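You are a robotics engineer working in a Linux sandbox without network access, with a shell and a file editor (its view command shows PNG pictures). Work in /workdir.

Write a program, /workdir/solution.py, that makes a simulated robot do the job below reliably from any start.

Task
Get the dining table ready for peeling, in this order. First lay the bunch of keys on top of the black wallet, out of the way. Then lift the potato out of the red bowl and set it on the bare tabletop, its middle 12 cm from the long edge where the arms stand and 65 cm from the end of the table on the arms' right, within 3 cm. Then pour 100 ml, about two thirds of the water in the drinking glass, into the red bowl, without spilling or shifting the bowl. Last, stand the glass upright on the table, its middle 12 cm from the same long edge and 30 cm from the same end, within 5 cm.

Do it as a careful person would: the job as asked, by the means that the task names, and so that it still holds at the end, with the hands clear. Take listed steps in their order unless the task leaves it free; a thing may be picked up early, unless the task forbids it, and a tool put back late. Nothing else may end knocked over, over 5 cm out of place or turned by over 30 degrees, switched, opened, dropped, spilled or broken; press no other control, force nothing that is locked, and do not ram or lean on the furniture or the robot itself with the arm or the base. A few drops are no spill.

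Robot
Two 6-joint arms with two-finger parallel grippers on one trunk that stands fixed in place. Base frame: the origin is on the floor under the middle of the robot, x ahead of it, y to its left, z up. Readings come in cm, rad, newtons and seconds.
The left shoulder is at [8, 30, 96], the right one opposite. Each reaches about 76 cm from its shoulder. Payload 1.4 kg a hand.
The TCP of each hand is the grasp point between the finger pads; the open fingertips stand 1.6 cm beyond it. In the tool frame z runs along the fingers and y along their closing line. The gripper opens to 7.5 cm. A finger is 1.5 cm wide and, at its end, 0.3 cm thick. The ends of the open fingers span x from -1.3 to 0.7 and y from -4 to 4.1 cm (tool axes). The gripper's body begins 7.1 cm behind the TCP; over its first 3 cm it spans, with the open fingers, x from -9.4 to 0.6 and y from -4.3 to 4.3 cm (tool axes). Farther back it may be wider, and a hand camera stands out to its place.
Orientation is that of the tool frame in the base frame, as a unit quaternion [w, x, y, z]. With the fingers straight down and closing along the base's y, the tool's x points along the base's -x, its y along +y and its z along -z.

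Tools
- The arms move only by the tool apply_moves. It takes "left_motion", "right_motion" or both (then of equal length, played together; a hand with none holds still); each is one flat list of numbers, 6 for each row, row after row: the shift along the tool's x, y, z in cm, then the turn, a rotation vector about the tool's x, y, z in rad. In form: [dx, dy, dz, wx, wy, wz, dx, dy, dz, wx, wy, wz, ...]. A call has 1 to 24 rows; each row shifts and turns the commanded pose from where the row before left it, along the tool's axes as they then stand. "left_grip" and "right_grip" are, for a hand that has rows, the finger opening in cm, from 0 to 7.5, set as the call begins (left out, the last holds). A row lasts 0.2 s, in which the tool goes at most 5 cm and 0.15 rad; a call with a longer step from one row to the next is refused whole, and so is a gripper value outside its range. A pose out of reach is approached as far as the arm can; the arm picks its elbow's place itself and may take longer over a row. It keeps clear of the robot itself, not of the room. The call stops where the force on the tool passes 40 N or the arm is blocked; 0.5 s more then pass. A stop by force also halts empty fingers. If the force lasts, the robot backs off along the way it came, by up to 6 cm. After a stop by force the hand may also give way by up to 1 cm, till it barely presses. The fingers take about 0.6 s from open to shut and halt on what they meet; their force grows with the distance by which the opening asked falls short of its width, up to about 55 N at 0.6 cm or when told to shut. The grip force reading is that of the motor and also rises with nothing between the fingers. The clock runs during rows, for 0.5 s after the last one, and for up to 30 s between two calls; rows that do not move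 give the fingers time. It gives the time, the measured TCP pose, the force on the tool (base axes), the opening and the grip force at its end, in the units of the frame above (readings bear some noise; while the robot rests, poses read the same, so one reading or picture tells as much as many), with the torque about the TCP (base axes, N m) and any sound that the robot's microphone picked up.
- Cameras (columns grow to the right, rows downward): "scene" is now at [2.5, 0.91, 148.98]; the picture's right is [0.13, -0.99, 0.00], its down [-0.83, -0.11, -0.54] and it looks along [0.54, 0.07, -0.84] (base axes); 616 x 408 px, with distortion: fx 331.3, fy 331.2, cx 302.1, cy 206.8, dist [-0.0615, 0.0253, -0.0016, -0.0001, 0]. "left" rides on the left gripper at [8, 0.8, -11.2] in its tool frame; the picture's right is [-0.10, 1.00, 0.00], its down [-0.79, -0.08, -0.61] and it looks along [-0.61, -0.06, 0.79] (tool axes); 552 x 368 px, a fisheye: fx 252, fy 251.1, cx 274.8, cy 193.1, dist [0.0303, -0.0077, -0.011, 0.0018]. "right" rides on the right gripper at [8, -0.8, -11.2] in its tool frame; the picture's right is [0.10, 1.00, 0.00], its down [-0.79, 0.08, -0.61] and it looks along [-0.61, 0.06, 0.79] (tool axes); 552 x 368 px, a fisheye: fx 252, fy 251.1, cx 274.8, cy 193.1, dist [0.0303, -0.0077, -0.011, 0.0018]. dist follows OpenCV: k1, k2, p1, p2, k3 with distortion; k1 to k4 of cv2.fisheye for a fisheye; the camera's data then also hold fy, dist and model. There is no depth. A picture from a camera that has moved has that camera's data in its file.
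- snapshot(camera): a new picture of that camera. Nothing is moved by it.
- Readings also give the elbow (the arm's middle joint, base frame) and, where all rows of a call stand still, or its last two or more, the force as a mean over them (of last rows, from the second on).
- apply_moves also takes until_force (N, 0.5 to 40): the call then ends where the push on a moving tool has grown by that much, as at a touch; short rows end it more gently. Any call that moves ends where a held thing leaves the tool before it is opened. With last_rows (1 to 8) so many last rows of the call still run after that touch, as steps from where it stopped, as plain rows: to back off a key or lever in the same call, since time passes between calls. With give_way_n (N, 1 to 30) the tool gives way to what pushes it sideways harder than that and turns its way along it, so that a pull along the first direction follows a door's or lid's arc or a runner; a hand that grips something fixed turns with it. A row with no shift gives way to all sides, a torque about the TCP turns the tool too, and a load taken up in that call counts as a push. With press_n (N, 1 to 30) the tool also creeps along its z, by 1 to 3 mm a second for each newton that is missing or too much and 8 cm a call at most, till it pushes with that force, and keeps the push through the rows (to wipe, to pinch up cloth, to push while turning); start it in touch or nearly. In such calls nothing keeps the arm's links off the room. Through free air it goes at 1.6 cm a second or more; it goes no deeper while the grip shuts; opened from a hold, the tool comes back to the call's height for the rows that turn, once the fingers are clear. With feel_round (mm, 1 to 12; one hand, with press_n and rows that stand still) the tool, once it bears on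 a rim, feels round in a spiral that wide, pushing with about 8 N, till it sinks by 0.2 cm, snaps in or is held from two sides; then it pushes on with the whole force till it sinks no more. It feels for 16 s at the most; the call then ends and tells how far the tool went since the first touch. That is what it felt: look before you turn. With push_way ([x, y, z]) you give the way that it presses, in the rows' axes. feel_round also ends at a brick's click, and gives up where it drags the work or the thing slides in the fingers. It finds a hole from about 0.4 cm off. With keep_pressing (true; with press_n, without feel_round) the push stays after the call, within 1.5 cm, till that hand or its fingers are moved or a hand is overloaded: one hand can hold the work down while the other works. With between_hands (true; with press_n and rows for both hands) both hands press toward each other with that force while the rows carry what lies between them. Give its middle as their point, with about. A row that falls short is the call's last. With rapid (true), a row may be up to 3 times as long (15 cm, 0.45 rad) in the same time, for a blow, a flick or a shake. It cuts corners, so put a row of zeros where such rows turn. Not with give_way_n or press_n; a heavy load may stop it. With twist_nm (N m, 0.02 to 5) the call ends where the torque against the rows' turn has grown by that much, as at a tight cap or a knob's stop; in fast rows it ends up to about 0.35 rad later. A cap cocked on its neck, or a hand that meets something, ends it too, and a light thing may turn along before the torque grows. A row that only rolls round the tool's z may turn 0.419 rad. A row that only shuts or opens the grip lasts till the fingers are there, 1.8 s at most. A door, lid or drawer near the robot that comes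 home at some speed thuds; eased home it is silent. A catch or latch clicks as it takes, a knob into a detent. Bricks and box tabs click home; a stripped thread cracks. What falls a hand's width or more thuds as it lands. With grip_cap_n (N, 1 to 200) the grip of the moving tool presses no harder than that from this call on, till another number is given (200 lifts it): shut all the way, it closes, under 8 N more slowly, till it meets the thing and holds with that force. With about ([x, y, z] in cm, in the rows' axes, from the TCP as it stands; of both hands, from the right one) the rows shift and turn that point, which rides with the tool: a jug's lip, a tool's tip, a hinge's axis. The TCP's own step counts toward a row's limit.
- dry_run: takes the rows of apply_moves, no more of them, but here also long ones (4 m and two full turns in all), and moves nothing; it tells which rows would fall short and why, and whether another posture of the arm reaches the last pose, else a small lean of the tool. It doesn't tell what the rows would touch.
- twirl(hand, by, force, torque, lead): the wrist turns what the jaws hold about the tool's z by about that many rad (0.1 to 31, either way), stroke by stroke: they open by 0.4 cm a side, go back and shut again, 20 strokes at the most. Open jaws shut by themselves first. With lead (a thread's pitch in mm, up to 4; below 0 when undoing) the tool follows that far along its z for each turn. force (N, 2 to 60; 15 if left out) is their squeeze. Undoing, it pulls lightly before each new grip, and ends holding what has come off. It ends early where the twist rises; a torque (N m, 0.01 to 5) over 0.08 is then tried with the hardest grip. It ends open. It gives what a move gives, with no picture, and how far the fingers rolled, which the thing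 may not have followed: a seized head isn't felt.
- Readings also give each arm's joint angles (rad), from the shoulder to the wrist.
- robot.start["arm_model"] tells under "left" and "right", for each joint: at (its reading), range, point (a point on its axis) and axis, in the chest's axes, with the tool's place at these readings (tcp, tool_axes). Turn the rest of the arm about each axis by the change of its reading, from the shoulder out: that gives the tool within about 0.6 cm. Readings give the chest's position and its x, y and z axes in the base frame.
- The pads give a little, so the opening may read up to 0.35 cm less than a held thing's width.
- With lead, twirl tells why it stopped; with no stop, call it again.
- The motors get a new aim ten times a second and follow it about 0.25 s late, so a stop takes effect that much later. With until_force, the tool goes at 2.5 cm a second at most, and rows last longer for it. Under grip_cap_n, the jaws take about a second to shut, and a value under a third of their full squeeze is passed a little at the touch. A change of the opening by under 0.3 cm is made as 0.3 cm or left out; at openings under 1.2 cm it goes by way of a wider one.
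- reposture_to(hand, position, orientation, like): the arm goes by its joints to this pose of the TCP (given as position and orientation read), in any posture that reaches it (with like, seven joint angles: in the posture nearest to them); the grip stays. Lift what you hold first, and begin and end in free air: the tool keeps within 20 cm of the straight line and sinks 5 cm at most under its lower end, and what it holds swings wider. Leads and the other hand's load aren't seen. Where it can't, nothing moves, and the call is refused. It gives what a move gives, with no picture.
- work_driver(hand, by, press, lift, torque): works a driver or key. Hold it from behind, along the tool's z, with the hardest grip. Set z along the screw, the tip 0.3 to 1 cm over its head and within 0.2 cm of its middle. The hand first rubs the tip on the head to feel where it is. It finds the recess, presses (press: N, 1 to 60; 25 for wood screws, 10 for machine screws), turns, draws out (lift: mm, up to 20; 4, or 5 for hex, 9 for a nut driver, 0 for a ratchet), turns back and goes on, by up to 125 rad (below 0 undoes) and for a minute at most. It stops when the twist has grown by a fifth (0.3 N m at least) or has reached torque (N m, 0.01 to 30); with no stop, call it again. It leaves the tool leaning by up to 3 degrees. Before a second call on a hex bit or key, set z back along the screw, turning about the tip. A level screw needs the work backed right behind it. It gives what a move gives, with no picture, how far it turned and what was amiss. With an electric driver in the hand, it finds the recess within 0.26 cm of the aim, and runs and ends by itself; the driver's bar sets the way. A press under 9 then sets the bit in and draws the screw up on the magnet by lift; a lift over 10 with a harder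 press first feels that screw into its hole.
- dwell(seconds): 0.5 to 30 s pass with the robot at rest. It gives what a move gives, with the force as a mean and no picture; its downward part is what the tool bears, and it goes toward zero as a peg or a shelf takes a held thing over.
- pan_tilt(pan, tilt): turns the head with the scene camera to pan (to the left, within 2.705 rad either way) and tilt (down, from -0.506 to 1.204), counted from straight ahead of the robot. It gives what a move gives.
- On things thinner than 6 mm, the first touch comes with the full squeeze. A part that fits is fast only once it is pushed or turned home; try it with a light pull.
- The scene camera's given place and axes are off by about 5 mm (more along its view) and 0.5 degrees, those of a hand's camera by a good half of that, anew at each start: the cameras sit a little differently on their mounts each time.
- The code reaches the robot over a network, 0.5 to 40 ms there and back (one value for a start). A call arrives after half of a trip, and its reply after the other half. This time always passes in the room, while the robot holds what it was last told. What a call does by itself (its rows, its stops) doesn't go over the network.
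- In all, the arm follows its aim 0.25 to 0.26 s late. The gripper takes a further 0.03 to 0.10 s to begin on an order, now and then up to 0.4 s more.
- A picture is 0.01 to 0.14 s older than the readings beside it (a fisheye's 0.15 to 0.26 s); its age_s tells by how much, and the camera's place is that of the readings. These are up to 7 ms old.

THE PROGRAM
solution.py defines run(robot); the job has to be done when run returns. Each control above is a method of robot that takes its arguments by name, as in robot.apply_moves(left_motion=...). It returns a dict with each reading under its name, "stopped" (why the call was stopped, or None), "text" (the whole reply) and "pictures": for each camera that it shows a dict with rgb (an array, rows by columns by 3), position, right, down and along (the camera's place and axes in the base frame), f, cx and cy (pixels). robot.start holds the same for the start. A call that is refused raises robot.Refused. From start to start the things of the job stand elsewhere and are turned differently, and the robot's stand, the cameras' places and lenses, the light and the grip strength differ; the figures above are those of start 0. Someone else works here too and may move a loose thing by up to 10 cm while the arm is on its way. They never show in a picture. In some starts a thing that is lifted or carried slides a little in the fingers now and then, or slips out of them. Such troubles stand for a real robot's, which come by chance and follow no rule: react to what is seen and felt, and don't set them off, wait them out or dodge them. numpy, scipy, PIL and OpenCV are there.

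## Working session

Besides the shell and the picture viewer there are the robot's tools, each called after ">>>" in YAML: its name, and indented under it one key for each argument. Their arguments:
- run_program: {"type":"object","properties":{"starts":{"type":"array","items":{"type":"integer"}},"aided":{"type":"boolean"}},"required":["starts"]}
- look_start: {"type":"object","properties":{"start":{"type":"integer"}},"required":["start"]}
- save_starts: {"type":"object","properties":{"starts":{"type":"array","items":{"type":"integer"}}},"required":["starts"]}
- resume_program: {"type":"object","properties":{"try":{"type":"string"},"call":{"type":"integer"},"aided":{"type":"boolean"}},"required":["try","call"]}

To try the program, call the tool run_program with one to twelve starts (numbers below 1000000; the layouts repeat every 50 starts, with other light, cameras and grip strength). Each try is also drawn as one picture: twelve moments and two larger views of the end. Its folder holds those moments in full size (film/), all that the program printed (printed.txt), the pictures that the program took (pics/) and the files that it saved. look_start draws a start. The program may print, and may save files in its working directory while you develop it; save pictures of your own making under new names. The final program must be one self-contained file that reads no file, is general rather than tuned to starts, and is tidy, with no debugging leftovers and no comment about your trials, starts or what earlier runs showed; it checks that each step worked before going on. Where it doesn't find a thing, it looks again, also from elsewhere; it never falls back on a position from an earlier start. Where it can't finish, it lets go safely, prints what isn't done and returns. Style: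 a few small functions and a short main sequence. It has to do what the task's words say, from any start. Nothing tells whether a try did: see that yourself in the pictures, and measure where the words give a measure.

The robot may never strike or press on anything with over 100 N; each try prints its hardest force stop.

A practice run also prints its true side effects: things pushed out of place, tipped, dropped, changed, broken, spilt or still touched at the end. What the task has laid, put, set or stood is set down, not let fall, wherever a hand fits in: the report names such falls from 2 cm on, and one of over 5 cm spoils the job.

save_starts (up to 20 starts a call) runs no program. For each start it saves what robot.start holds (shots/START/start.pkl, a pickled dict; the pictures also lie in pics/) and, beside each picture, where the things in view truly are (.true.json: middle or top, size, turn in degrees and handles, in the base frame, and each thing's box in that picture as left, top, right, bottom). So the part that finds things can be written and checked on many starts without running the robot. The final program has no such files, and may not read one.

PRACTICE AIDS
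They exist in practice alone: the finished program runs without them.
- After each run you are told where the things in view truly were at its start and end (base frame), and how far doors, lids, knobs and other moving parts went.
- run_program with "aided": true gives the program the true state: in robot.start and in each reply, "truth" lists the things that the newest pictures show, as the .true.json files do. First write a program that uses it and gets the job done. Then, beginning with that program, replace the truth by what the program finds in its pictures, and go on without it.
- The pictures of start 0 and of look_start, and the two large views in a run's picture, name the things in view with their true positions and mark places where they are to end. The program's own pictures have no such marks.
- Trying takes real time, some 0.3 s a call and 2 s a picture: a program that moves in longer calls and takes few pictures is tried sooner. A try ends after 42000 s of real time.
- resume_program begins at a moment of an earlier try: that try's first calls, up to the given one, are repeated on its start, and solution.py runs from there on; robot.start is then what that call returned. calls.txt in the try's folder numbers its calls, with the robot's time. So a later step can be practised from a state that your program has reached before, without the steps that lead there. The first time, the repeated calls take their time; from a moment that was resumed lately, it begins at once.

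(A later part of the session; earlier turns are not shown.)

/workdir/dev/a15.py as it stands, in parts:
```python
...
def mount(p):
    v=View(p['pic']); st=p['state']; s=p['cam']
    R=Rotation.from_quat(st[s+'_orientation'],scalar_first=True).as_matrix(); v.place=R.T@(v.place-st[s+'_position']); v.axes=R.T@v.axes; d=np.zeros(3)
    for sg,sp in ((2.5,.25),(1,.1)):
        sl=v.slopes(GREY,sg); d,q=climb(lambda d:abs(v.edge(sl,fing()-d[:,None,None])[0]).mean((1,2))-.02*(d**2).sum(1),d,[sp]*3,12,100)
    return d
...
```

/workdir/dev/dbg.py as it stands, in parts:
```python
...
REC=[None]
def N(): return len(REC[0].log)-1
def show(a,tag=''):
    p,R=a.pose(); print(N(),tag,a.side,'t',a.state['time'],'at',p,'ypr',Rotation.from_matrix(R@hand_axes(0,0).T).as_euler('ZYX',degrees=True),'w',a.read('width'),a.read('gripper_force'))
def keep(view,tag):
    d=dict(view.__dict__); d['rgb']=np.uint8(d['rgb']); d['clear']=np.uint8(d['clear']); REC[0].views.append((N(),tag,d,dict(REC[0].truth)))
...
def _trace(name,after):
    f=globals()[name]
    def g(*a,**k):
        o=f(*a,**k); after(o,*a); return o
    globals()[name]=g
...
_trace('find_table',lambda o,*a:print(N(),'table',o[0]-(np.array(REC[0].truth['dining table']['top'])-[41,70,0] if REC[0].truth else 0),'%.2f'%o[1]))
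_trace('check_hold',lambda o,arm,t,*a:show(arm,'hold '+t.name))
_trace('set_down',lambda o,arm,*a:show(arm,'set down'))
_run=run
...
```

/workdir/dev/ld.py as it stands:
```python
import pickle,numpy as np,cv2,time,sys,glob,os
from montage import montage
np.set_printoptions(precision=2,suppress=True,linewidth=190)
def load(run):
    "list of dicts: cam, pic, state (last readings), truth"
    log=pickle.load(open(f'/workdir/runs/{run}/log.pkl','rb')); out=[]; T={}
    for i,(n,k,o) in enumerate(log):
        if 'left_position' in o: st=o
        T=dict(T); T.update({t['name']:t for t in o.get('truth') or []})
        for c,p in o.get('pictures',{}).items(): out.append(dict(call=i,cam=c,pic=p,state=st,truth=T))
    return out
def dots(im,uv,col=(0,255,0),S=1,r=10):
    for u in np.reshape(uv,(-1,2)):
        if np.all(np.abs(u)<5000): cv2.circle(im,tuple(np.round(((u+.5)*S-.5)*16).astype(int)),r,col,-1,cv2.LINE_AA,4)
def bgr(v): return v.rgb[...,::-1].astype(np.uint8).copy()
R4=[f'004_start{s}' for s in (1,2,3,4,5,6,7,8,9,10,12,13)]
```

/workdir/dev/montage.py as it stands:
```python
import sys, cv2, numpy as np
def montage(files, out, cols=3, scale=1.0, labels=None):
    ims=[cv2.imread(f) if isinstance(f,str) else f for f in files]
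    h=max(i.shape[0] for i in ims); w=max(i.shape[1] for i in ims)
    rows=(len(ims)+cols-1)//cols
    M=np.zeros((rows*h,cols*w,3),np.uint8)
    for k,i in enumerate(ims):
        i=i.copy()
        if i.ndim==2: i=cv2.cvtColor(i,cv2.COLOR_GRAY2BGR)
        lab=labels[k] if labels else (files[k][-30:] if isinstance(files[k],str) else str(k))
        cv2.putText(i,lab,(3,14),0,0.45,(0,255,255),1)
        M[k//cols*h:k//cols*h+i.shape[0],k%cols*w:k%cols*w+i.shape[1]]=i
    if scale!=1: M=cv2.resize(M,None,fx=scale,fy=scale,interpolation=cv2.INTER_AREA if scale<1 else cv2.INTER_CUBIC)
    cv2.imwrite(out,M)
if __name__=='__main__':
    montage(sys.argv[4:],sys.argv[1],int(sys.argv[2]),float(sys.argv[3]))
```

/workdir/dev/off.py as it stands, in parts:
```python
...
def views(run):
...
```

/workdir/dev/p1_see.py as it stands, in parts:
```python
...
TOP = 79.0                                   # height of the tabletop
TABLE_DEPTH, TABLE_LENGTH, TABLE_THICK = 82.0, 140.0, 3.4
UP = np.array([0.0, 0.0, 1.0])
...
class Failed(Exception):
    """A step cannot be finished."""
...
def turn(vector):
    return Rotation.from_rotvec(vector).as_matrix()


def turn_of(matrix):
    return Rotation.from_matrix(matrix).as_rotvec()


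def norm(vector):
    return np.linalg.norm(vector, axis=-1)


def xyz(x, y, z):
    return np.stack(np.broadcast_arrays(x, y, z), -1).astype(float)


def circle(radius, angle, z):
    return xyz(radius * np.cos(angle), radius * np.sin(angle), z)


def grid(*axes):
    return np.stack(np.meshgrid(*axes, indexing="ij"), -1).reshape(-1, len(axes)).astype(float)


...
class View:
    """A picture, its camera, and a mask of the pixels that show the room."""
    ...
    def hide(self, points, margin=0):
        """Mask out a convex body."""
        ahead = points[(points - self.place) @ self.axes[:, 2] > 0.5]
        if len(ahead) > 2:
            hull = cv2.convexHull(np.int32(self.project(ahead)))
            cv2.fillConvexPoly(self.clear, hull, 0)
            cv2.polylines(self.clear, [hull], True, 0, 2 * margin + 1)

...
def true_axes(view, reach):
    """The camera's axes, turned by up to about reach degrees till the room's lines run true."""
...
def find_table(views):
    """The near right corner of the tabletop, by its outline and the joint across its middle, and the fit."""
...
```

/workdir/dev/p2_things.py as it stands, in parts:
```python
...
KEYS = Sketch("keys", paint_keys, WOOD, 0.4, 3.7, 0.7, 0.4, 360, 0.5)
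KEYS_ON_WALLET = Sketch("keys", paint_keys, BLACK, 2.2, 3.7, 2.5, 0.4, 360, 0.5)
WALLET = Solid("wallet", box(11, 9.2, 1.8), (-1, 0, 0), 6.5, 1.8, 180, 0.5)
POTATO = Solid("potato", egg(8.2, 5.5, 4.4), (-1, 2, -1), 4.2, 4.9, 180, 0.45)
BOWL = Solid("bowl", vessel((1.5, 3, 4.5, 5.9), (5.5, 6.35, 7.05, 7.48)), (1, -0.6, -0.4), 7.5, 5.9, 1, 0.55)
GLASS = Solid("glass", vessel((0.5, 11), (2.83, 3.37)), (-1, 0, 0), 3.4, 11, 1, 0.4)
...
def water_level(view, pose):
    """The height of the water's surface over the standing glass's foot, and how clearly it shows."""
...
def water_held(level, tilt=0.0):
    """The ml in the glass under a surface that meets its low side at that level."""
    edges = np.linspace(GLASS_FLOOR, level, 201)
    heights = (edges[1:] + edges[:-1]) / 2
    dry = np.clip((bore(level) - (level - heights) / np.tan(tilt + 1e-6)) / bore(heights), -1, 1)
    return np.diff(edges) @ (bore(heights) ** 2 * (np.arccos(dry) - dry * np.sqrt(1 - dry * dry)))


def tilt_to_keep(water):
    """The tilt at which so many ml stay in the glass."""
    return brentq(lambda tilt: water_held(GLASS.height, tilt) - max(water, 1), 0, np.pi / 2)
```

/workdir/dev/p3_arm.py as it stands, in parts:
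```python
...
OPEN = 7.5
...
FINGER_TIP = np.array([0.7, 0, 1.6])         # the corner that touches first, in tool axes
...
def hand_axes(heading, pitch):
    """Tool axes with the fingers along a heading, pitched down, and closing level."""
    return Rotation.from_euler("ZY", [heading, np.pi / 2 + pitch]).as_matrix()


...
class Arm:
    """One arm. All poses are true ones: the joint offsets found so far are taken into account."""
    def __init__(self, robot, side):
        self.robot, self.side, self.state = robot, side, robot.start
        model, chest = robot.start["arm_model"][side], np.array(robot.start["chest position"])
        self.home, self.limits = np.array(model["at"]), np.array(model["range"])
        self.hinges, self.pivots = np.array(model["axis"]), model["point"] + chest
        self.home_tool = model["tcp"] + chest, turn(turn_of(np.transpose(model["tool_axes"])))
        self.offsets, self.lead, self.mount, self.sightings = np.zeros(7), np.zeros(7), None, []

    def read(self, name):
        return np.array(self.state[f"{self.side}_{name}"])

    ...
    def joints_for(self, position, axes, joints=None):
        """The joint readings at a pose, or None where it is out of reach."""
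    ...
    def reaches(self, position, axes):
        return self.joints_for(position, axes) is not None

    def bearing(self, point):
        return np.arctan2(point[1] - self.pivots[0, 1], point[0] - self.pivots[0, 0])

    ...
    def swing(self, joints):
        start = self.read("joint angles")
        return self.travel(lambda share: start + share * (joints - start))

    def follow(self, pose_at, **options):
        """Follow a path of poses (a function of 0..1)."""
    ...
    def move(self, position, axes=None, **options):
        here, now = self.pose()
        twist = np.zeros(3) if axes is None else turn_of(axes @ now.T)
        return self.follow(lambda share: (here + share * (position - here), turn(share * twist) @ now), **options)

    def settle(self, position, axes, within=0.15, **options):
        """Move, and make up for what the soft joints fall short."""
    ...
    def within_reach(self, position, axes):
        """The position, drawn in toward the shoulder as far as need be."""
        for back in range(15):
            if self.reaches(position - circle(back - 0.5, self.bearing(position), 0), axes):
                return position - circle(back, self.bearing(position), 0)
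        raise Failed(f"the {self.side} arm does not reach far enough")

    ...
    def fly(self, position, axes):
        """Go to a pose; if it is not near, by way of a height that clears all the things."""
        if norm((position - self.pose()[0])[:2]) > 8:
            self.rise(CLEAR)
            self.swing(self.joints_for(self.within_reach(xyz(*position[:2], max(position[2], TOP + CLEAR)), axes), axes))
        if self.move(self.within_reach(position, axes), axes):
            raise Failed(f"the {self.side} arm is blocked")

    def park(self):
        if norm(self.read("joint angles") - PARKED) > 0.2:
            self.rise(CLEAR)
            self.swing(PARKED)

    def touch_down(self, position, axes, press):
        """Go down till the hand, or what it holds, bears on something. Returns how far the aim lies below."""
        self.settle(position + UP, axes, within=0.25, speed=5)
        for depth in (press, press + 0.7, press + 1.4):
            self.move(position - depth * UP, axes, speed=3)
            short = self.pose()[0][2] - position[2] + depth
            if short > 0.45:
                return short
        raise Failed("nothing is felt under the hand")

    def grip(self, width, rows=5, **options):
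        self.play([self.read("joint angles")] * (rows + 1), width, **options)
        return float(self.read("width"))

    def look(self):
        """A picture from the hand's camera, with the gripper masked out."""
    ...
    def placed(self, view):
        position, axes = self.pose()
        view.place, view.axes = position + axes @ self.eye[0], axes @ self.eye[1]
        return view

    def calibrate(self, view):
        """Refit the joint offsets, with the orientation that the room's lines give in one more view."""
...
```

>>> run_program:
  starts: [1,4]
  aided: true

```text
start 1: the program ran to its end; ended at 479 s after 165 calls; force stops 0; side effects: keys on the floor; keys was dropped, not set down; picture: runs/012_start1/film.png
truly, at the start (base frame, cm): bunch of keys middle [65.5, 7.4, 79.3], turned 179.0 degrees; wallet middle [51.3, 37.5, 79.9], turned 40.0 degrees; potato middle [61.0, -13.0, 81.7], turned 180.0 degrees; dining table top [87.0, 10.0, 79.0], turned -180.0 degrees; glass middle [53.1, -31.7, 84.5], turned 25.0 degrees; bowl middle [61.0, -13.0, 82.0], turned -180.0 degrees; charging plug middle [79.8, 30.4, 79.4], turned -108.0 degrees
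truly, at the end (base frame, cm): bunch of keys middle [28.9, 47.8, 0.3], turned -123.0 degrees; wallet middle [51.3, 37.5, 79.9], turned 40.0 degrees; potato middle [61.0, -13.0, 81.7], turned 180.0 degrees; dining table top [87.0, 10.0, 79.0], turned -180.0 degrees; glass middle [53.1, -31.7, 84.5], turned 25.0 degrees; bowl middle [61.0, -13.0, 82.0], turned -180.0 degrees
 -5.24   0.44 -30.43] at [54.04 42.56]
61   head keys q 0.35 [ 25.39  -4.66   0.4  -31.72] at [54.29 43.14]
64   head keys q 0.35 [ 28.   -10.9    0.39  51.59] at [56.9 36.9]
Trying again: not found: keys
69   head keys q 0.35 [ 25.24  -4.81   0.37 -36.56] at [54.14 42.99]
72   head keys q 0.35 [ 20.31 -14.83   0.41 -55.49] at [49.21 32.97]
75   head keys q 0.34 [ 25.42  -5.38   0.42 -29.03] at [54.32 42.42]
Trying again: not found: keys
80   head keys q 0.35 [ 52.46 -19.92   0.4  -75.93] at [81.36 27.88]
83   head keys q 0.35 [ 25.42  -4.66   0.41 -24.92] at [54.32 43.14]
86   head keys q 0.35 [ 25.46  -5.38   0.41 -24.59] at [54.36 42.42]
Trying again: not found: keys
91   head keys q 0.37 [ 25.26  -5.07   0.41 -32.94] at [54.16 42.73]
94   head keys q 0.36 [ 25.43  -4.6    0.4  -30.71] at [54.33 43.2 ]
97   head keys q 0.36 [ 25.29  -5.06   0.38 -32.75] at [54.19 42.74]
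Trying again: not found: keys
102   head keys q 0.35 [ 52.54 -19.5    0.39 -61.87] at [81.44 28.3 ]
105   head keys q 0.35 [ 25.41  -4.71   0.42 -39.43] at [54.31 43.09]
108   head keys q 0.35 [ 25.45  -5.58   0.44 -26.25] at [54.35 42.22]
Trying again: not found: keys
113   head keys q 0.35 [ 25.18  -5.11   0.41 -33.1 ] at [54.08 42.69]
116   head keys q 0.37 [ 25.53  -4.51   0.39 -32.  ] at [54.43 43.29]
119   head keys q 0.37 [ 25.42  -5.34   0.42 -33.16] at [54.32 42.46]
Trying again: not found: keys
124   head keys q 0.36 [ 20.25 -15.05   0.46 -48.14] at [49.15 32.75]
127   head keys q 0.36 [ 52.72 -19.5    0.4  -54.43] at [81.62 28.3 ]
130   head keys q 0.34 [ 25.38  -5.33   0.43 -37.15] at [54.28 42.47]
Trying again: not found: keys
135   head keys q 0.36 [ 25.09  -5.12   0.42 -29.53] at [53.99 42.68]
138   head keys q 0.35 [ 25.52  -4.67   0.4  -33.75] at [54.42 43.13]
141   head keys q 0.36 [ 20.41 -15.46   0.42 -41.77] at [49.31 32.34]
Trying again: not found: keys
146   head keys q 0.34 [ 25.17  -5.18   0.43 -28.32] at [54.07 42.62]
149   head keys q 0.35 [ 25.37  -4.59   0.42 -30.86] at [54.27 43.21]
152   head keys q 0.35 [ 20.24 -15.08   0.46 -54.82] at [49.14 32.72]
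Trying again: not found: keys
157   head keys q 0.36 [ 20.19 -15.1    0.42 -51.59] at [49.09 32.7 ]
160   head keys q 0.35 [ 20.46 -14.96   0.43 -41.25] at [49.36 32.84]
163   head keys q 0.35 [ 27.95 -10.92   0.41  47.01] at [56.85 36.88]
Trying again: not found: keys
Not done: lay the keys on the wallet; set the potato on the table; pour the water into the bowl; stand the glass in its place
calls 165 cpu 304

start 4: the program ran to its end; ended at 475 s after 166 calls; force stops 0; side effects: keys on the floor; keys was dropped, not set down; picture: runs/012_start4/film.png
truly, at the start (base frame, cm): bunch of keys middle [49.0, 6.7, 79.3], turned 179.0 degrees; wallet middle [56.0, 26.7, 79.9], turned 17.0 degrees; potato middle [61.0, -18.0, 81.7], turned 180.0 degrees; dining table top [87.0, 5.0, 79.0], turned -180.0 degrees; glass middle [53.8, -43.0, 84.5], turned -154.0 degrees; bowl middle [61.0, -18.0, 82.0], turned -180.0 degrees; charging plug middle [79.8, 25.4, 79.4], turned -108.0 degrees
truly, at the end (base frame, cm): bunch of keys middle [12.9, 28.4, 0.3], turned 65.0 degrees; wallet middle [56.0, 26.7, 79.9], turned 17.0 degrees; potato middle [61.0, -18.0, 81.7], turned 180.0 degrees; dining table top [87.0, 5.0, 79.0], turned -180.0 degrees; glass middle [53.8, -43.0, 84.5], turned -154.0 degrees; bowl middle [61.0, -18.0, 82.0], turned -180.0 degrees
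 q 0.36 [38.32  0.24  0.4  27.55] at [51.22 28.64]
65   head keys q 0.35 [38.84  0.05  0.42 28.35] at [51.74 28.45]
Trying again: not found: keys
70   head potato q 0.93 [ 0.77 -0.92  0.01 -2.74] at [ 61.77 -18.92]
70   head keys q 0.35 [38.68  0.14  0.41 28.53] at [51.58 28.54]
73   head keys q 0.35 [38.23  0.4   0.4  36.99] at [51.13 28.8 ]
76   head keys q 0.35 [39.13  0.15  0.41 29.14] at [52.03 28.55]
Trying again: not found: keys
81   head keys q 0.35 [38.41  0.14  0.41 39.05] at [51.31 28.54]
84   head keys q 0.35 [38.41  0.33  0.4  27.75] at [51.31 28.73]
87   head keys q 0.35 [39.    0.23  0.4  28.71] at [51.9  28.63]
Trying again: not found: keys
92   head keys q 0.36 [38.59  0.23  0.39 32.76] at [51.49 28.63]
95   head keys q 0.35 [ 47.29   1.69   0.41 -63.7 ] at [60.19 30.09]
98   head keys q 0.35 [ 47.72   1.3    0.41 -59.17] at [60.62 29.7 ]
Trying again: not found: keys
103   head keys q 0.36 [38.63  0.22  0.41 27.99] at [51.53 28.62]
106   head keys q 0.35 [ 39.23  -5.95   0.41 -69.63] at [52.13 22.45]
109   head keys q 0.35 [ 39.59  -5.84   0.42 -80.77] at [52.49 22.56]
Trying again: not found: keys
114   head keys q 0.36 [38.74  0.17  0.41 28.47] at [51.64 28.57]
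117   head keys q 0.35 [38.33  0.24  0.41 27.69] at [51.23 28.64]
120   head keys q 0.35 [38.72  0.14  0.39 36.82] at [51.62 28.54]
Trying again: not found: keys
125   head keys q 0.36 [38.9   0.18  0.42 28.21] at [51.8  28.58]
128   head keys q 0.35 [38.35  0.26  0.4  29.21] at [51.25 28.66]
131   head keys q 0.35 [38.73  0.22  0.39 34.82] at [51.63 28.62]
Trying again: not found: keys
136   head keys q 0.36 [38.48  0.28  0.41 37.18] at [51.38 28.68]
139   head keys q 0.35 [38.28  0.3   0.4  29.25] at [51.18 28.7 ]
142   head keys q 0.36 [38.82  0.16  0.41 34.85] at [51.72 28.56]
Trying again: not found: keys
147   head keys q 0.35 [ 47.47   1.36   0.4  -54.97] at [60.37 29.76]
150   head keys q 0.34 [45.27  2.49  0.43 38.82] at [58.17 30.89]
153   head keys q 0.35 [39.01  0.25  0.42 42.73] at [51.91 28.65]
Trying again: not found: keys
158   head potato q 0.93 [ 0.77 -0.97  0.   -2.97] at [ 61.77 -18.97]
158   head keys q 0.36 [38.46  0.16  0.39 41.5 ] at [51.36 28.56]
161   head keys q 0.35 [ 47.28   1.7    0.41 -58.26] at [60.18 30.1 ]
164   head keys q 0.35 [ 39.53  -5.87   0.42 -79.33] at [52.43 22.53]
Trying again: not found: keys
Not done: lay the keys on the wallet; set the potato on the table; pour the water into the bowl; stand the glass in its place
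calls 166 cpu 304
```

```bash
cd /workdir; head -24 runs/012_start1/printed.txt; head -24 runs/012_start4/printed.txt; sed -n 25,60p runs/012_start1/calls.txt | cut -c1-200
```

```text
16 table [ 0.04 -0.13  0.56] 0.37
29   hand keys q 0.79 [ 0.01 -0.39  0.47  5.15] at [65.51  7.01]
36 hold keys left t 63.7 at [65.54  7.37 83.94] ypr [-17.43  43.46  -0.  ] w 4.27 23.8
39   hand wallet q 0.25 [-0.91 -0.28  0.05 -2.72] at [50.39 37.22]
Trying again: the hand's camera does not find the wallet
47   head keys q 0.36 [ 25.24  -5.04   0.4  -37.46] at [54.14 42.76]
50   head keys q 0.35 [ 25.32  -4.6    0.42 -30.13] at [54.22 43.2 ]
53   head keys q 0.36 [ 20.59 -15.19   0.43 -46.95] at [49.49 32.61]
Trying again: not found: keys
58   head keys q 0.37 [ 25.14  -5.24   0.44 -30.43] at [54.04 42.56]
61   head keys q 0.35 [ 25.39  -4.66   0.4  -31.72] at [54.29 43.14]
64   head keys q 0.35 [ 28.   -10.9    0.39  51.59] at [56.9 36.9]
Trying again: not found: keys
69   head keys q 0.35 [ 25.24  -4.81   0.37 -36.56] at [54.14 42.99]
72   head keys q 0.35 [ 20.31 -14.83   0.41 -55.49] at [49.21 32.97]
75   head keys q 0.34 [ 25.42  -5.38   0.42 -29.03] at [54.32 42.42]
Trying again: not found: keys
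80   head keys q 0.35 [ 52.46 -19.92   0.4  -75.93] at [81.36 27.88]
83   head keys q 0.35 [ 25.42  -4.66   0.41 -24.92] at [54.32 43.14]
86   head keys q 0.35 [ 25.46  -5.38   0.41 -24.59] at [54.36 42.42]
Trying again: not found: keys
91   head keys q 0.37 [ 25.26  -5.07   0.41 -32.94] at [54.16 42.73]
94   head keys q 0.36 [ 25.43  -4.6    0.4  -30.71] at [54.33 43.2 ]
97   head keys q 0.36 [ 25.29  -5.06   0.38 -32.75] at [54.19 42.74]
16 table [-0.09 -0.58  0.24] 0.39
29   hand keys q 0.76 [ 0.28 -0.29  0.29  3.88] at [49.28  6.41]
37 hold keys left t 61.5 at [49.46  6.81 84.67] ypr [-16.24  42.97   0.05] w 4.28 21.9
40   hand wallet q 0.20 [-2.04 -0.49 -0.23 37.95] at [53.96 26.21]
Trying again: the hand's camera does not find the wallet
48   head keys q 0.35 [38.65  0.13  0.41 30.94] at [51.55 28.53]
51   head keys q 0.35 [38.33  0.36  0.39 27.8 ] at [51.23 28.76]
54   head keys q 0.35 [ 47.76   1.31   0.42 -54.53] at [60.66 29.71]
Trying again: not found: keys
59   head keys q 0.35 [ 47.49   1.46   0.42 -64.23] at [60.39 29.86]
62   head keys q 0.36 [38.32  0.24  0.4  27.55] at [51.22 28.64]
65   head keys q 0.35 [38.84  0.05  0.42 28.35] at [51.74 28.45]
Trying again: not found: keys
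70   head potato q 0.93 [ 0.77 -0.92  0.01 -2.74] at [ 61.77 -18.92]
70   head keys q 0.35 [38.68  0.14  0.41 28.53] at [51.58 28.54]
73   head keys q 0.35 [38.23  0.4   0.4  36.99] at [51.13 28.8 ]
76   head keys q 0.35 [39.13  0.15  0.41 29.14] at [52.03 28.55]
Trying again: not found: keys
81   head keys q 0.35 [38.41  0.14  0.41 39.05] at [51.31 28.54]
84   head keys q 0.35 [38.41  0.33  0.4  27.75] at [51.31 28.73]
87   head keys q 0.35 [39.    0.23  0.4  28.71] at [51.9  28.63]
Trying again: not found: keys
92   head keys q 0.36 [38.59  0.23  0.39 32.76] at [51.49 28.63]
95   head keys q 0.35 [ 47.29   1.69   0.41 -63.7 ] at [60.19 30.09]
25 45.2 s snapshot
26 48.5 s apply_moves
27 49.7 s apply_moves
28 50.7 s dwell
29 50.7 s snapshot
30 53.7 s apply_moves
31 54.8 s apply_moves
32 55.8 s apply_moves
33 57.1 s apply_moves
34 60.6 s apply_moves
35 61.8 s apply_moves
36 63.7 s apply_moves
37 69.1 s apply_moves
38 70.1 s dwell
39 70.1 s snapshot
40 72.0 s apply_moves
41 74.0 s apply_moves
42 75.5 s apply_moves
43 76.8 s apply_moves
44 81.0 s apply_moves
45 82.0 s pan_tilt
46 83.0 s dwell
47 83.0 s snapshot
48 93.4 s pan_tilt
49 94.4 s dwell
50 94.4 s snapshot
51 104.7 s pan_tilt
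52 105.7 s dwell
53 105.7 s snapshot
54 115.9 s apply_moves
55 117.4 s apply_moves
56 118.7 s pan_tilt
57 119.7 s dwell
58 119.7 s snapshot
59 130.6 s pan_tilt
60 131.7 s dwell
```

View /workdir/runs/012_start1/film.png

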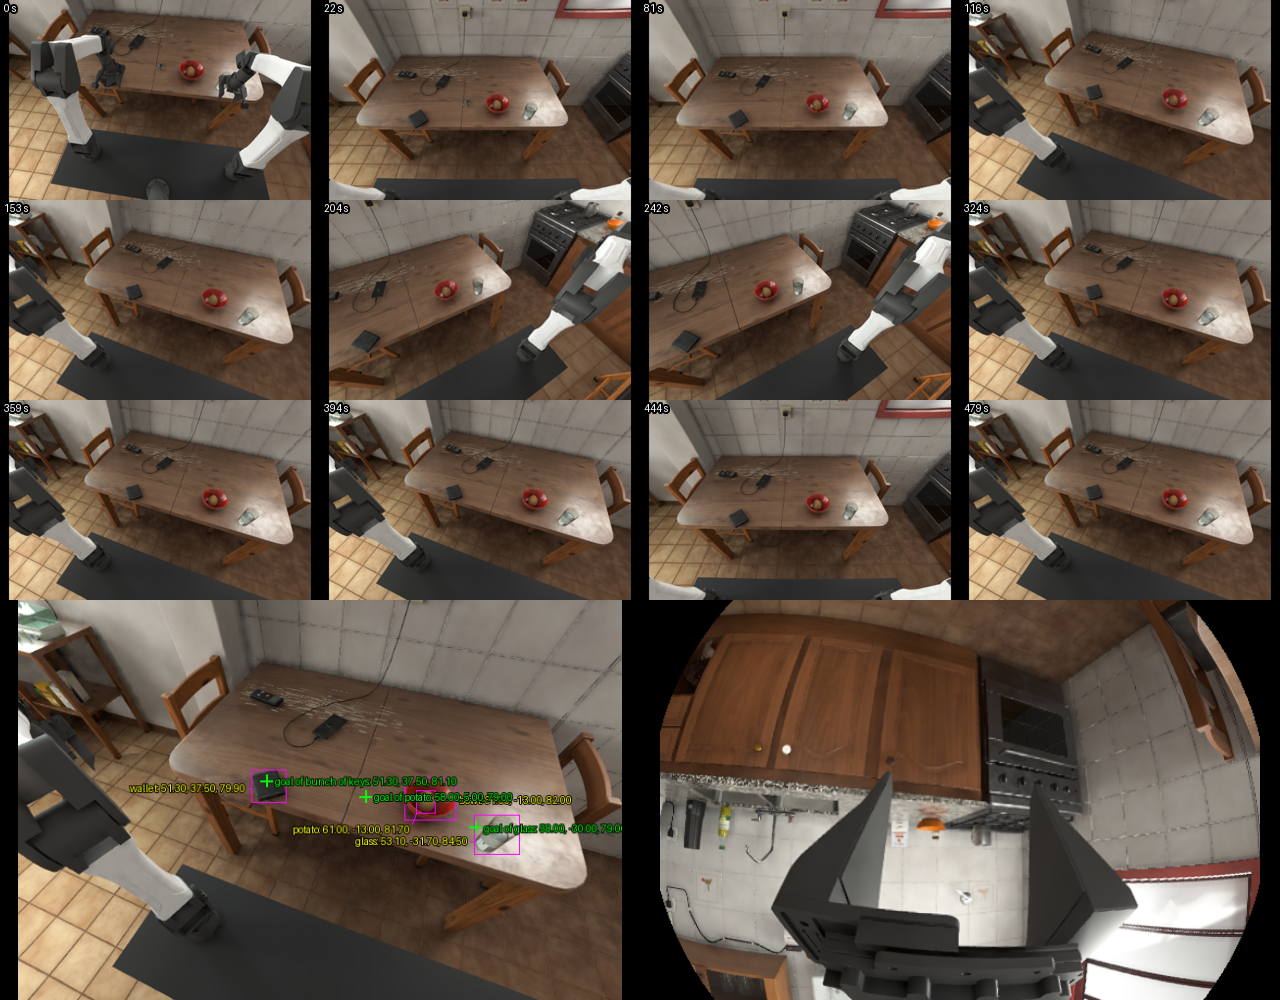

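```bash
cd /workdir/dev; cat > vw.py <<'E'
from ld import *; import sol
def getviews(run):
    out=[]
    for n,tag,d,T in pickle.load(open(f'/workdir/runs/{run}/views.pkl','rb')):
        v=sol.View.__new__(sol.View); v.__dict__.update(d); v.rgb=np.float32(v.rgb); v.clear=np.float32(v.clear); out.append((n,tag,v,T))
    return out
def pic(v,mask=True):
    im=bgr(v)
    if mask: im[cv2.morphologyEx(np.uint8(v.clear),cv2.MORPH_GRADIENT,np.ones((2,2)))>0]=(0,255,255)
    return im[::-1,::-1] if v.fisheye else im
if __name__=='__main__':
    ims=[];lab=[]
    for a in sys.argv[1:]:
        run,*sel=a.split(':')
        for n,tag,v,T in getviews(run):
            if (str(n) in sel or tag in sel or not sel) and (v.fisheye or str(n) in sel): ims.append(pic(v)); lab.append(f'{run} {n} {tag}')
    montage(ims,'/tmp/m.png',3 if len(ims)>4 else 2,1.0,lab)
E
python3 vw.py 012_start1 012_start4
```

```text
(no output)
```

View /tmp/m.png

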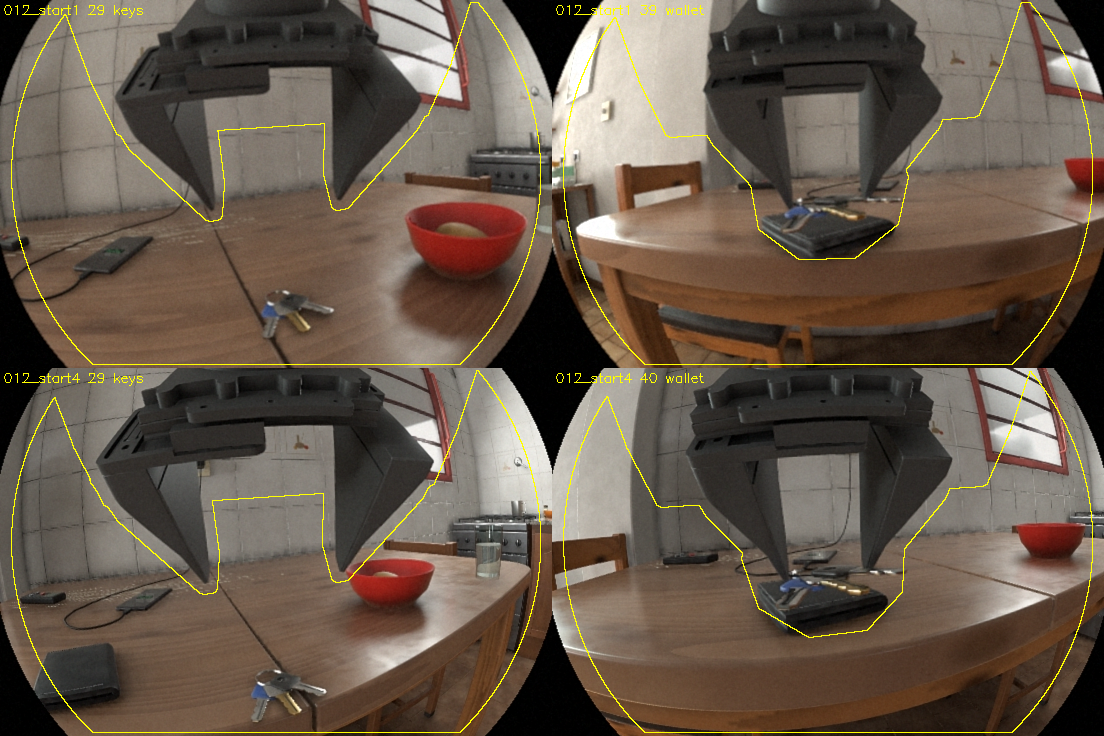

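```bash
cd /workdir/dev; python3 - <<'E'
s=open('p3_arm.py').read()
s=s.replace('''            if short > 0.45:
                return short
        raise Failed("nothing is felt under the hand")
''','''            if short > 0.45:
                break
        return short
''')
s=s.replace("        self.offsets, self.lead, self.mount, self.sightings = np.zeros(7), np.zeros(7), None, []\n","        self.offsets, self.lead, self.sightings = np.zeros(7), np.zeros(7), []\n        self.mount = self.eye = self.load = None\n")
open('p3_arm.py','w').write(s)
E
cat > p4_job.py <<'E'
# ---------------------------------------------------------------- the scene

HEAD_AIMS = ((0.0, 0.3), (0.35, 0.95), (-0.5, 0.95), (0.0, 0.85))
HAND_HULL = np.concatenate([np.linspace(a, b, 5) * [1, side, 1] for side in (1, -1) for a, b in (
    ((0.7, 4.1, 1.6), (0.7, 6.3, -6)), ((0.7, 6.3, -7), (0.7, 0, -7)), ((3, 3.5, -9), (10.2, 3.5, -12.3)),
    ((10.2, 0, -12.3), (4, 3.5, -24)))])


def hull_of(thing, margin=0.0):
    heights = np.array([[-margin], [thing.height + margin]])
    return circle(thing.radius + margin, np.arange(0, 6.3, 0.3), heights).reshape(-1, 3)


class Scene:
    """The two arms, the table, and where each thing on it was last seen."""

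    def __init__(self, robot):
        self.robot, self.left, self.right = robot, Arm(robot, "left"), Arm(robot, "right")
        self.corner, self.head_lean, self.head_drop = None, np.eye(3), 0.0
        self.poses, self.water_at_first, self.water = {}, None, None

    def head_view(self, pan, tilt):
        self.robot.pan_tilt(pan=pan, tilt=tilt)
        self.robot.dwell(seconds=0.5)
        view = View(self.robot.snapshot(camera="scene")["pictures"]["scene"])
        view.place, view.axes = view.place - self.head_drop * UP, view.axes @ self.head_lean
        return view

    def measure_table(self):
        """Find the table's corner, and with it the errors of the head camera's mount."""
        views = [self.head_view(*aim) for aim in HEAD_AIMS]
        lean = turn(np.median([turn_of(view.axes.T @ true_axes(view, 3)) for view in views], 0))
        for view in views:
            view.axes = view.axes @ lean
        corner, fit = find_table(views)
        if fit < 0.2:
            raise Failed("the table is not in sight")
        self.corner, self.head_lean, self.head_drop = corner[:2], lean, corner[2] - TOP

    def find(self, view, thing, near=None, within=100):
        """Look for a thing on the part of the table that the arms reach. Returns its pose, or None."""
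        low, high = self.corner + 1, np.array([82, self.corner[1] + TABLE_LENGTH - 1])
        if near is not None:
            low, high = np.maximum(low, near[:2] - within), np.minimum(high, near[:2] + within)
        pose, score = thing.find(view, low, high)
        return pose if score > thing.sure else None

    def survey(self):
        """Park the arms, and find all the things with the head camera."""
        self.left.park()
        self.right.park()
        if self.corner is None:
            self.measure_table()
        self.poses, things = {}, (BOWL, POTATO, WALLET, KEYS, GLASS)
        for aim in HEAD_AIMS[:0:-1]:
            view = self.head_view(*aim)
            for thing in things:
                if thing is KEYS and WALLET in self.poses:
                    self.note(KEYS, self.find(view, KEYS_ON_WALLET, self.poses[WALLET], 5))
                if thing is GLASS:
                    self.hide_things(view, (WALLET, BOWL))
                if thing not in self.poses:
                    self.note(thing, self.find(view, thing))
            if len(self.poses) == len(things):
                return
        raise Failed("not found: " + ", ".join(thing.name for thing in things if thing not in self.poses))

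    def note(self, thing, pose):
        if pose is not None:
            self.poses[thing] = pose

    def hide_things(self, view, things, margin=2):
        for thing in set(things) & set(self.poses):
            view.hide(self.place(thing) + hull_of(thing, 0.3), margin)

    def place(self, thing):
        return xyz(*self.poses[thing][:2], TOP)

    def apart(self, thing, point):
        return norm(self.poses[thing][:2] - point[:2])

    def goal(self, from_edge, from_end):
        return xyz(*(self.corner + [from_edge, from_end]), TOP)

    def wake(self, arm):
        """Before its first use, an arm looks at the room from two poses to learn its joint offsets."""
        out = np.sign(arm.pivots[0, 1])
        for x, y, heading, pitch in ((36, 26, 0, 0.7), (38, 20, -0.44, 0.87))[len(arm.sightings):]:
            arm.swing(arm.joints_for(xyz(x, out * y, TOP + 24), hand_axes(out * heading, pitch)))
            arm.calibrate(arm.look())

    def hand_view(self, arm):
        """A picture from the hand, with what it holds masked out; it also refines the joint offsets."""
        view = arm.look()
        if arm.load:
            view.hide(arm.load.hull(*arm.pose()), 3)
        room = copy.deepcopy(view)
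        self.hide_things(room, self.poses, 6)
        arm.calibrate(room)
        return arm.placed(view)

    def track(self, view, thing):
        """Find a thing again in a view from the hand. Returns how far it is from where it was."""
        pose = self.find(view, thing, self.poses[thing], 13)
        if pose is None:
            raise Failed(f"the hand's camera does not find the {thing.name}")
        moved, self.poses[thing] = self.apart(thing, pose), pose
        return moved

    def crowding(self, arm, position, axes, ignored):
        """A cost for a pose that brings the hand or its load near the things."""
        points, cost = position + HAND_HULL @ axes.T, 0
        if arm.load:
            points = np.r_[points, arm.load.hull(position, axes)]
        for thing in set(self.poses) - set(ignored):
            offsets = points - self.place(thing)
            gap = np.maximum(norm(offsets[:, :2]) - thing.radius, offsets[:, 2] - thing.height).min()
            cost += 3 * max(0, 2 - gap) ** 2
        return cost

    def choose(self, arm, options, ignored=()):
        """Of some (cost, position, axes), the cheapest pose that the arm reaches with room round the hand."""
        for _, position, axes in sorted(options, key=lambda o: o[0] + self.crowding(arm, *o[1:], ignored)):
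            if all(arm.reaches(position + circle(0.8, arm.bearing(position), up), axes) for up in (-2, 4)):
                return position, axes
        raise Failed(f"the {arm.side} arm does not reach far enough")

    def close_in(self, arm, thing, plan, back, up):
        """Hover behind a planned pose and look, till the thing is seen where it was. Returns the pose and view."""
        for _ in range(5):
            position, axes = plan()
            arm.fly(position - circle(back, heading_of(axes), -up), axes)
            view = self.hand_view(arm)
            if self.track(view, thing) < 2:
                return *plan(), view
        raise Failed(f"the {thing.name} will not hold still")


# ---------------------------------------------------------------- holding and setting down

def heading_of(axes):
    return np.arctan2(-axes[0, 1], axes[1, 1])


def off_line(angle):
    """The angle between two lines, within a quarter turn."""
    return (angle + np.pi / 2) % np.pi - np.pi / 2


class Load:
    """What a hand holds: its foot and its axes in tool axes, and a bare spot where it could be left."""

    def __init__(self, thing, foot, axes, refuge):
        self.thing, self.foot, self.axes, self.refuge = thing, foot, axes, refuge

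    def hull(self, position, axes):
        return position + (self.foot + hull_of(self.thing, 0.3) @ self.axes.T) @ axes.T

    def hand_pose(self, foot, axes):
        """The hand's pose that gives the load this pose."""
        return foot - axes @ self.axes.T @ self.foot, axes @ self.axes.T


def take(scene, arm, thing, foot, forces, refuge):
    """Shut the fingers on a thing, with one force after the other."""
    for force in forces:
        arm.grip(0, 5, grip_cap_n=force)
    position, axes = arm.pose()
    arm.load = Load(thing, axes.T @ (foot - position) * [1, 0, 1], axes.T @ turn(heading_of(axes) * UP), refuge)
    del scene.poses[thing]
    check_hold(arm)


def holds(arm):
    return arm.load and arm.read("width") > 0.1 + 0.3 * arm.load.thing.height and arm.read("gripper_force") > 2


def check_hold(arm):
    if not holds(arm):
        raise Failed(f"the hand does not hold the {arm.load.thing.name}")


def lift(arm, height):
    """Raise the load till its foot is that high over the table."""
    position, axes = arm.pose()
    position[2] = TOP + height - (axes @ arm.load.foot)[2]
    arm.settle(arm.within_reach(position, axes), axes, within=0.7, speed=5)
    check_hold(arm)


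def carry(arm, position, axes):
    stopped = arm.move(arm.within_reach(position, axes), axes, speed=8, spin=0.25)
    check_hold(arm)
    if stopped:
        raise Failed(f"carrying the {arm.load.thing.name} is stopped: {stopped}")


def landing(scene, arm, goal, slack, ignored=()):
    """The hand's pose that stands its load at a goal, or up to slack beside it."""
    leans = [0] if arm.load.thing is GLASS else [0, 0.05, 0.1]
    options = [(aside ** 2 + 15 * lean + 2 * (x * x + y * y), *arm.load.hand_pose(
        goal + slack * xyz(x, y, 0), turn((arm.bearing(goal) + aside) * UP) @ turn([0, -lean, 0])))
        for aside, lean, x, y in grid(np.arange(-0.75, 0.8, 0.15), leans, *[np.linspace(-1, 1, 5)] * 2)
        if np.hypot(x, y) <= 1]
    return scene.choose(arm, options, ignored)


def set_down(scene, arm, position, axes):
    """Bring the load over a pose, lower it till it stands, ease off, open, and draw the hand back."""
    carry(arm, xyz(*position[:2], max(arm.pose()[0][2], position[2] + 2)), axes)
    short = arm.touch_down(position, axes, 0.7)
    arm.move(arm.pose()[0] + (short - 0.3) * UP, speed=3)
    scene.poses[arm.load.thing] = np.r_[position + axes @ arm.load.foot, 0]
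    release(arm)


def release(arm):
    """Open the fingers, and draw them away: up from a flat thing, back from a tall one."""
    here, axes = arm.pose()
    thing, arm.load = arm.load and arm.load.thing, None
    arm.grip(min(OPEN, arm.read("width") + 2.5))
    arm.move(here + (circle(-9, heading_of(axes), 2) if thing is GLASS else 3 * UP - 4 * axes[:, 2]), speed=5)
    arm.grip(OPEN, 2)


def let_go(scene, arm):
    """After trouble: leave what the hand still holds on a bare spot, and get the hand clear."""
    if holds(arm):
        position, axes = landing(scene, arm, arm.load.refuge, 3)
        carry(arm, arm.pose()[0] + 2 * UP, axes)
        set_down(scene, arm, position, axes)
    elif arm.load or arm.pose()[0][2] < TOP + GLASS.height:
        release(arm)


# ---------------------------------------------------------------- the keys

KEY_GRIPS = np.radians([20, 68, 112])        # angles from the fingers to the bunch at which it sits firm


def keys_grasp(scene, arm):
    keys, yaw = scene.place(KEYS), scene.poses[KEYS][3]
    options = []
    for aside, pitch in np.radians(grid(np.arange(-60, 61, 4), [42, 38])):
        axes = hand_axes(arm.bearing(keys) + aside, pitch)
        skew = abs(off_line(yaw - heading_of(axes) - KEY_GRIPS)).min()
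        options.append((min(30 * skew ** 2, 4) + 0.7 * aside ** 2 - 8 * pitch,
                        keys - circle(1, yaw, 0) - axes @ FINGER_TIP, axes))
    return scene.choose(arm, options, [KEYS])


def lay_keys(scene):
    arm = scene.left
    scene.wake(arm)
    position, axes, _ = scene.close_in(arm, KEYS, lambda: keys_grasp(scene, arm), 5, 11)
    arm.move(position + 4 * UP, axes)
    arm.touch_down(position, axes, 0.9)
    take(scene, arm, KEYS, scene.place(KEYS), (8, 25), scene.place(KEYS))
    lift(arm, WALLET.height + 2.3)
    for _ in range(3):
        position, axes = landing(scene, arm, scene.place(WALLET) + WALLET.height * UP, 2, [WALLET])
        carry(arm, position + 2.5 * UP, axes)
        if scene.track(scene.hand_view(arm), WALLET) < 2:
            return set_down(scene, arm, position, axes)
    raise Failed("the wallet will not hold still")


def keys_are_laid(scene):
    return scene.apart(KEYS, scene.place(WALLET)) < 3.3


# ---------------------------------------------------------------- the potato

POTATO_GOAL = (12, 65)
POTATO_GRIP = 2.8                            # height of the grasp over the potato's underside
BOWL_FLOOR = 0.5


def potato_in_bowl(scene):
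    return scene.apart(POTATO, scene.place(BOWL)) < BOWL.radius


def potato_grasp(scene, arm, potato, yaw, ignored):
    along = arm.bearing(potato) + off_line(yaw - arm.bearing(potato))
    options = [(20 * aside ** 2 - 8 * pitch, potato + POTATO_GRIP * UP, hand_axes(along + aside, pitch))
               for aside, pitch in np.radians(grid(np.arange(-20, 21, 5), [44, 41, 38]))]
    return scene.choose(arm, options, ignored)


def move_potato(scene):
    """The head camera shows how the potato lies in the bowl, the hand's camera just where the bowl is."""
    arm, goal = scene.right, scene.goal(*POTATO_GOAL)
    guide, floor, over = (BOWL, BOWL_FLOOR, BOWL.height + 1.5) if potato_in_bowl(scene) else (POTATO, 0, 3)
    seen, yaw = scene.place(guide), scene.poses[POTATO][3]
    offset = scene.place(POTATO) - seen + circle(-1.5 * floor, np.arctan2(seen[1], seen[0]), floor)

    def plan():
        if scene.apart(guide, seen) > 3:
            raise Failed(f"the {guide.name} has been moved")
        return potato_grasp(scene, arm, scene.place(guide) + offset, yaw, [POTATO, guide])

    scene.wake(arm)
    position, axes, _ = scene.close_in(arm, guide, plan, 8, 11)
    arm.settle(position - 5 * axes[:, 2], axes, within=0.25)
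    if arm.settle(position, axes, within=0.3, speed=5):
        raise Failed("the fingers do not get round the potato")
    take(scene, arm, POTATO, position - POTATO_GRIP * UP, [25], goal)
    lift(arm, over)
    set_down(scene, arm, *landing(scene, arm, goal, 1.4))


def potato_is_set(scene):
    return not potato_in_bowl(scene) and scene.apart(POTATO, scene.goal(*POTATO_GOAL)) < 2.2


# ---------------------------------------------------------------- the glass

POUR, POUR_SHORT = 100.0, 10.0               # ml to pour, and the shortfall that calls for more
GLASS_GOAL = (12, 30)
GLASS_GRIP = 6.2                             # height of the grasp over the glass's foot


def glass_grasp(scene, arm):
    glass = scene.place(GLASS)
    options = [(2 * aside ** 2 - 10 * pitch, glass + GLASS_GRIP * UP, hand_axes(arm.bearing(glass) + aside, pitch))
               for aside, pitch in grid(np.arange(-0.9, 1, 0.1), [0.47, 0.42, 0.37])]
    return scene.choose(arm, options, [GLASS])


def gauge_water(scene, arm):
    """Look down on the standing glass, and note how much water it holds."""
    for back, up in ((11, 11), (10, 9), (13, 13)):
        view = scene.close_in(arm, GLASS, lambda: glass_grasp(scene, arm), back, up)[2]
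        level, clearness = water_level(view, scene.poses[GLASS])
        if clearness > 0.35:
            scene.water = water_held(level)
            scene.water_at_first = scene.water_at_first or scene.water
            return
    raise Failed("the water's surface does not show")


def pick_glass(scene, arm):
    position, axes, _ = scene.close_in(arm, GLASS, lambda: glass_grasp(scene, arm), 9, 3)
    arm.settle(position - circle(5.5, heading_of(axes), 0), axes)
    if arm.settle(position, axes, within=0.3, speed=5):
        raise Failed("the fingers do not get round the glass")
    take(scene, arm, GLASS, scene.place(GLASS), [35], scene.place(GLASS))
    lift(arm, 2)


def pouring_pose(load, bowl, heading, tilt):
    """The hand's pose with the glass tilted to the left, and its lip over the bowl, short of the middle."""
    tilted = turn(heading * UP) @ turn([-tilt, 0, 0])
    height = BOWL.height + 2.5 + (GLASS.height - 1) * np.cos(tilt)
    lip = bowl + circle(-2 - 5 * np.cos(tilt) ** 4, heading + np.pi / 2, height)
    return load.hand_pose(lip - tilted @ [0, GLASS.radius, GLASS.height], tilted)


def pour(scene, arm):
    first, last = tilt_to_keep(scene.water) - 0.12, tilt_to_keep(scene.water_at_first - POUR)
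    heading = arm.bearing(scene.place(BOWL)) - 0.15

    def pose(tilt):
        return pouring_pose(arm.load, scene.place(BOWL), heading, tilt)

    def tip(start, end, spin):
        if arm.follow(lambda share: pose(start + share * (end - start)), spin=spin, speed=6):
            raise Failed("the pouring is disturbed")

    lift(arm, BOWL.height + 1.5)
    carry(arm, *pose(0))
    scene.track(scene.hand_view(arm), BOWL)
    carry(arm, *pose(0))
    tip(0, first, 0.25)
    arm.settle(*pose(first))
    scene.hand_view(arm)
    tip(first, last - 0.03, 0.07)
    arm.settle(*pose(last), within=0.08, spin=0.05)
    scene.robot.dwell(seconds=3)
    scene.hand_view(arm)
    tip(last, 0, 0.3)


def pour_and_stand(scene):
    arm = scene.right
    scene.wake(arm)
    gauge_water(scene, arm)
    pick_glass(scene, arm)
    if not water_is_poured(scene):
        pour(scene, arm)
    set_down(scene, arm, *landing(scene, arm, scene.goal(*GLASS_GOAL), 3))
    gauge_water(scene, arm)


def water_is_poured(scene):
    return scene.water is not None and scene.water_at_first - scene.water > POUR - POUR_SHORT


def glass_is_stood(scene):
    return scene.apart(GLASS, scene.goal(*GLASS_GOAL)) < 4.2


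# ---------------------------------------------------------------- the job

STEPS = (("lay the keys on the wallet", lay_keys, keys_are_laid),
         ("set the potato on the table", move_potato, potato_is_set),
         ("pour the water into the bowl", pour_and_stand, water_is_poured),
         ("stand the glass in its place", pour_and_stand, glass_is_stood))


def run(robot):
    scene, left_to_do = Scene(robot), STEPS
    for _ in range(7):
        try:
            scene.survey()
            left_to_do = [step for step in STEPS if not step[2](scene)]
            if not left_to_do:
                print("The table is ready.")
                return
            left_to_do[0][1](scene)
        except Failed as trouble:
            print("Trying again:", trouble)
            let_go(scene, scene.left)
            let_go(scene, scene.right)
    print("Not done:", "; ".join(step[0] for step in left_to_do))
E
python3 - <<'E'
s=open('dbg.py').read()
s=s.replace("_trace('check_hold',lambda o,arm,t,*a:show(arm,'hold '+t.name))","_trace('lift',lambda o,arm,*a:show(arm,'lifted '+arm.load.thing.name))")
s=s.replace("_trace('set_down',lambda o,arm,*a:show(arm,'set down'))","""_trace('set_down',lambda o,sc,arm,*a:print(N(),'set down at',a[0]))
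_hv=Scene.hand_view
def hv(s,arm):
    v=_hv(s,arm)
    if arm.load and arm.load.thing is GLASS: keep(v,'held'); REC[0].views[-1][2].update(hand=arm.pose(),load=(arm.load.foot,arm.load.axes)); show(arm,'held'); print('     ',REC[0].truth.get('glass'))
    return v
Scene.hand_view=hv""")
open('dbg.py','w').write(s)
E
cat > mk.sh <<'E'
#!/bin/sh
cd /workdir/dev; cat p1_see.py p2_things.py p3_arm.py p4_job.py > sol.py; cat sol.py "$@" > ../solution.py; python3 -m py_compile ../solution.py
E
./mk.sh dbg.py
```

```text
(no output)
```

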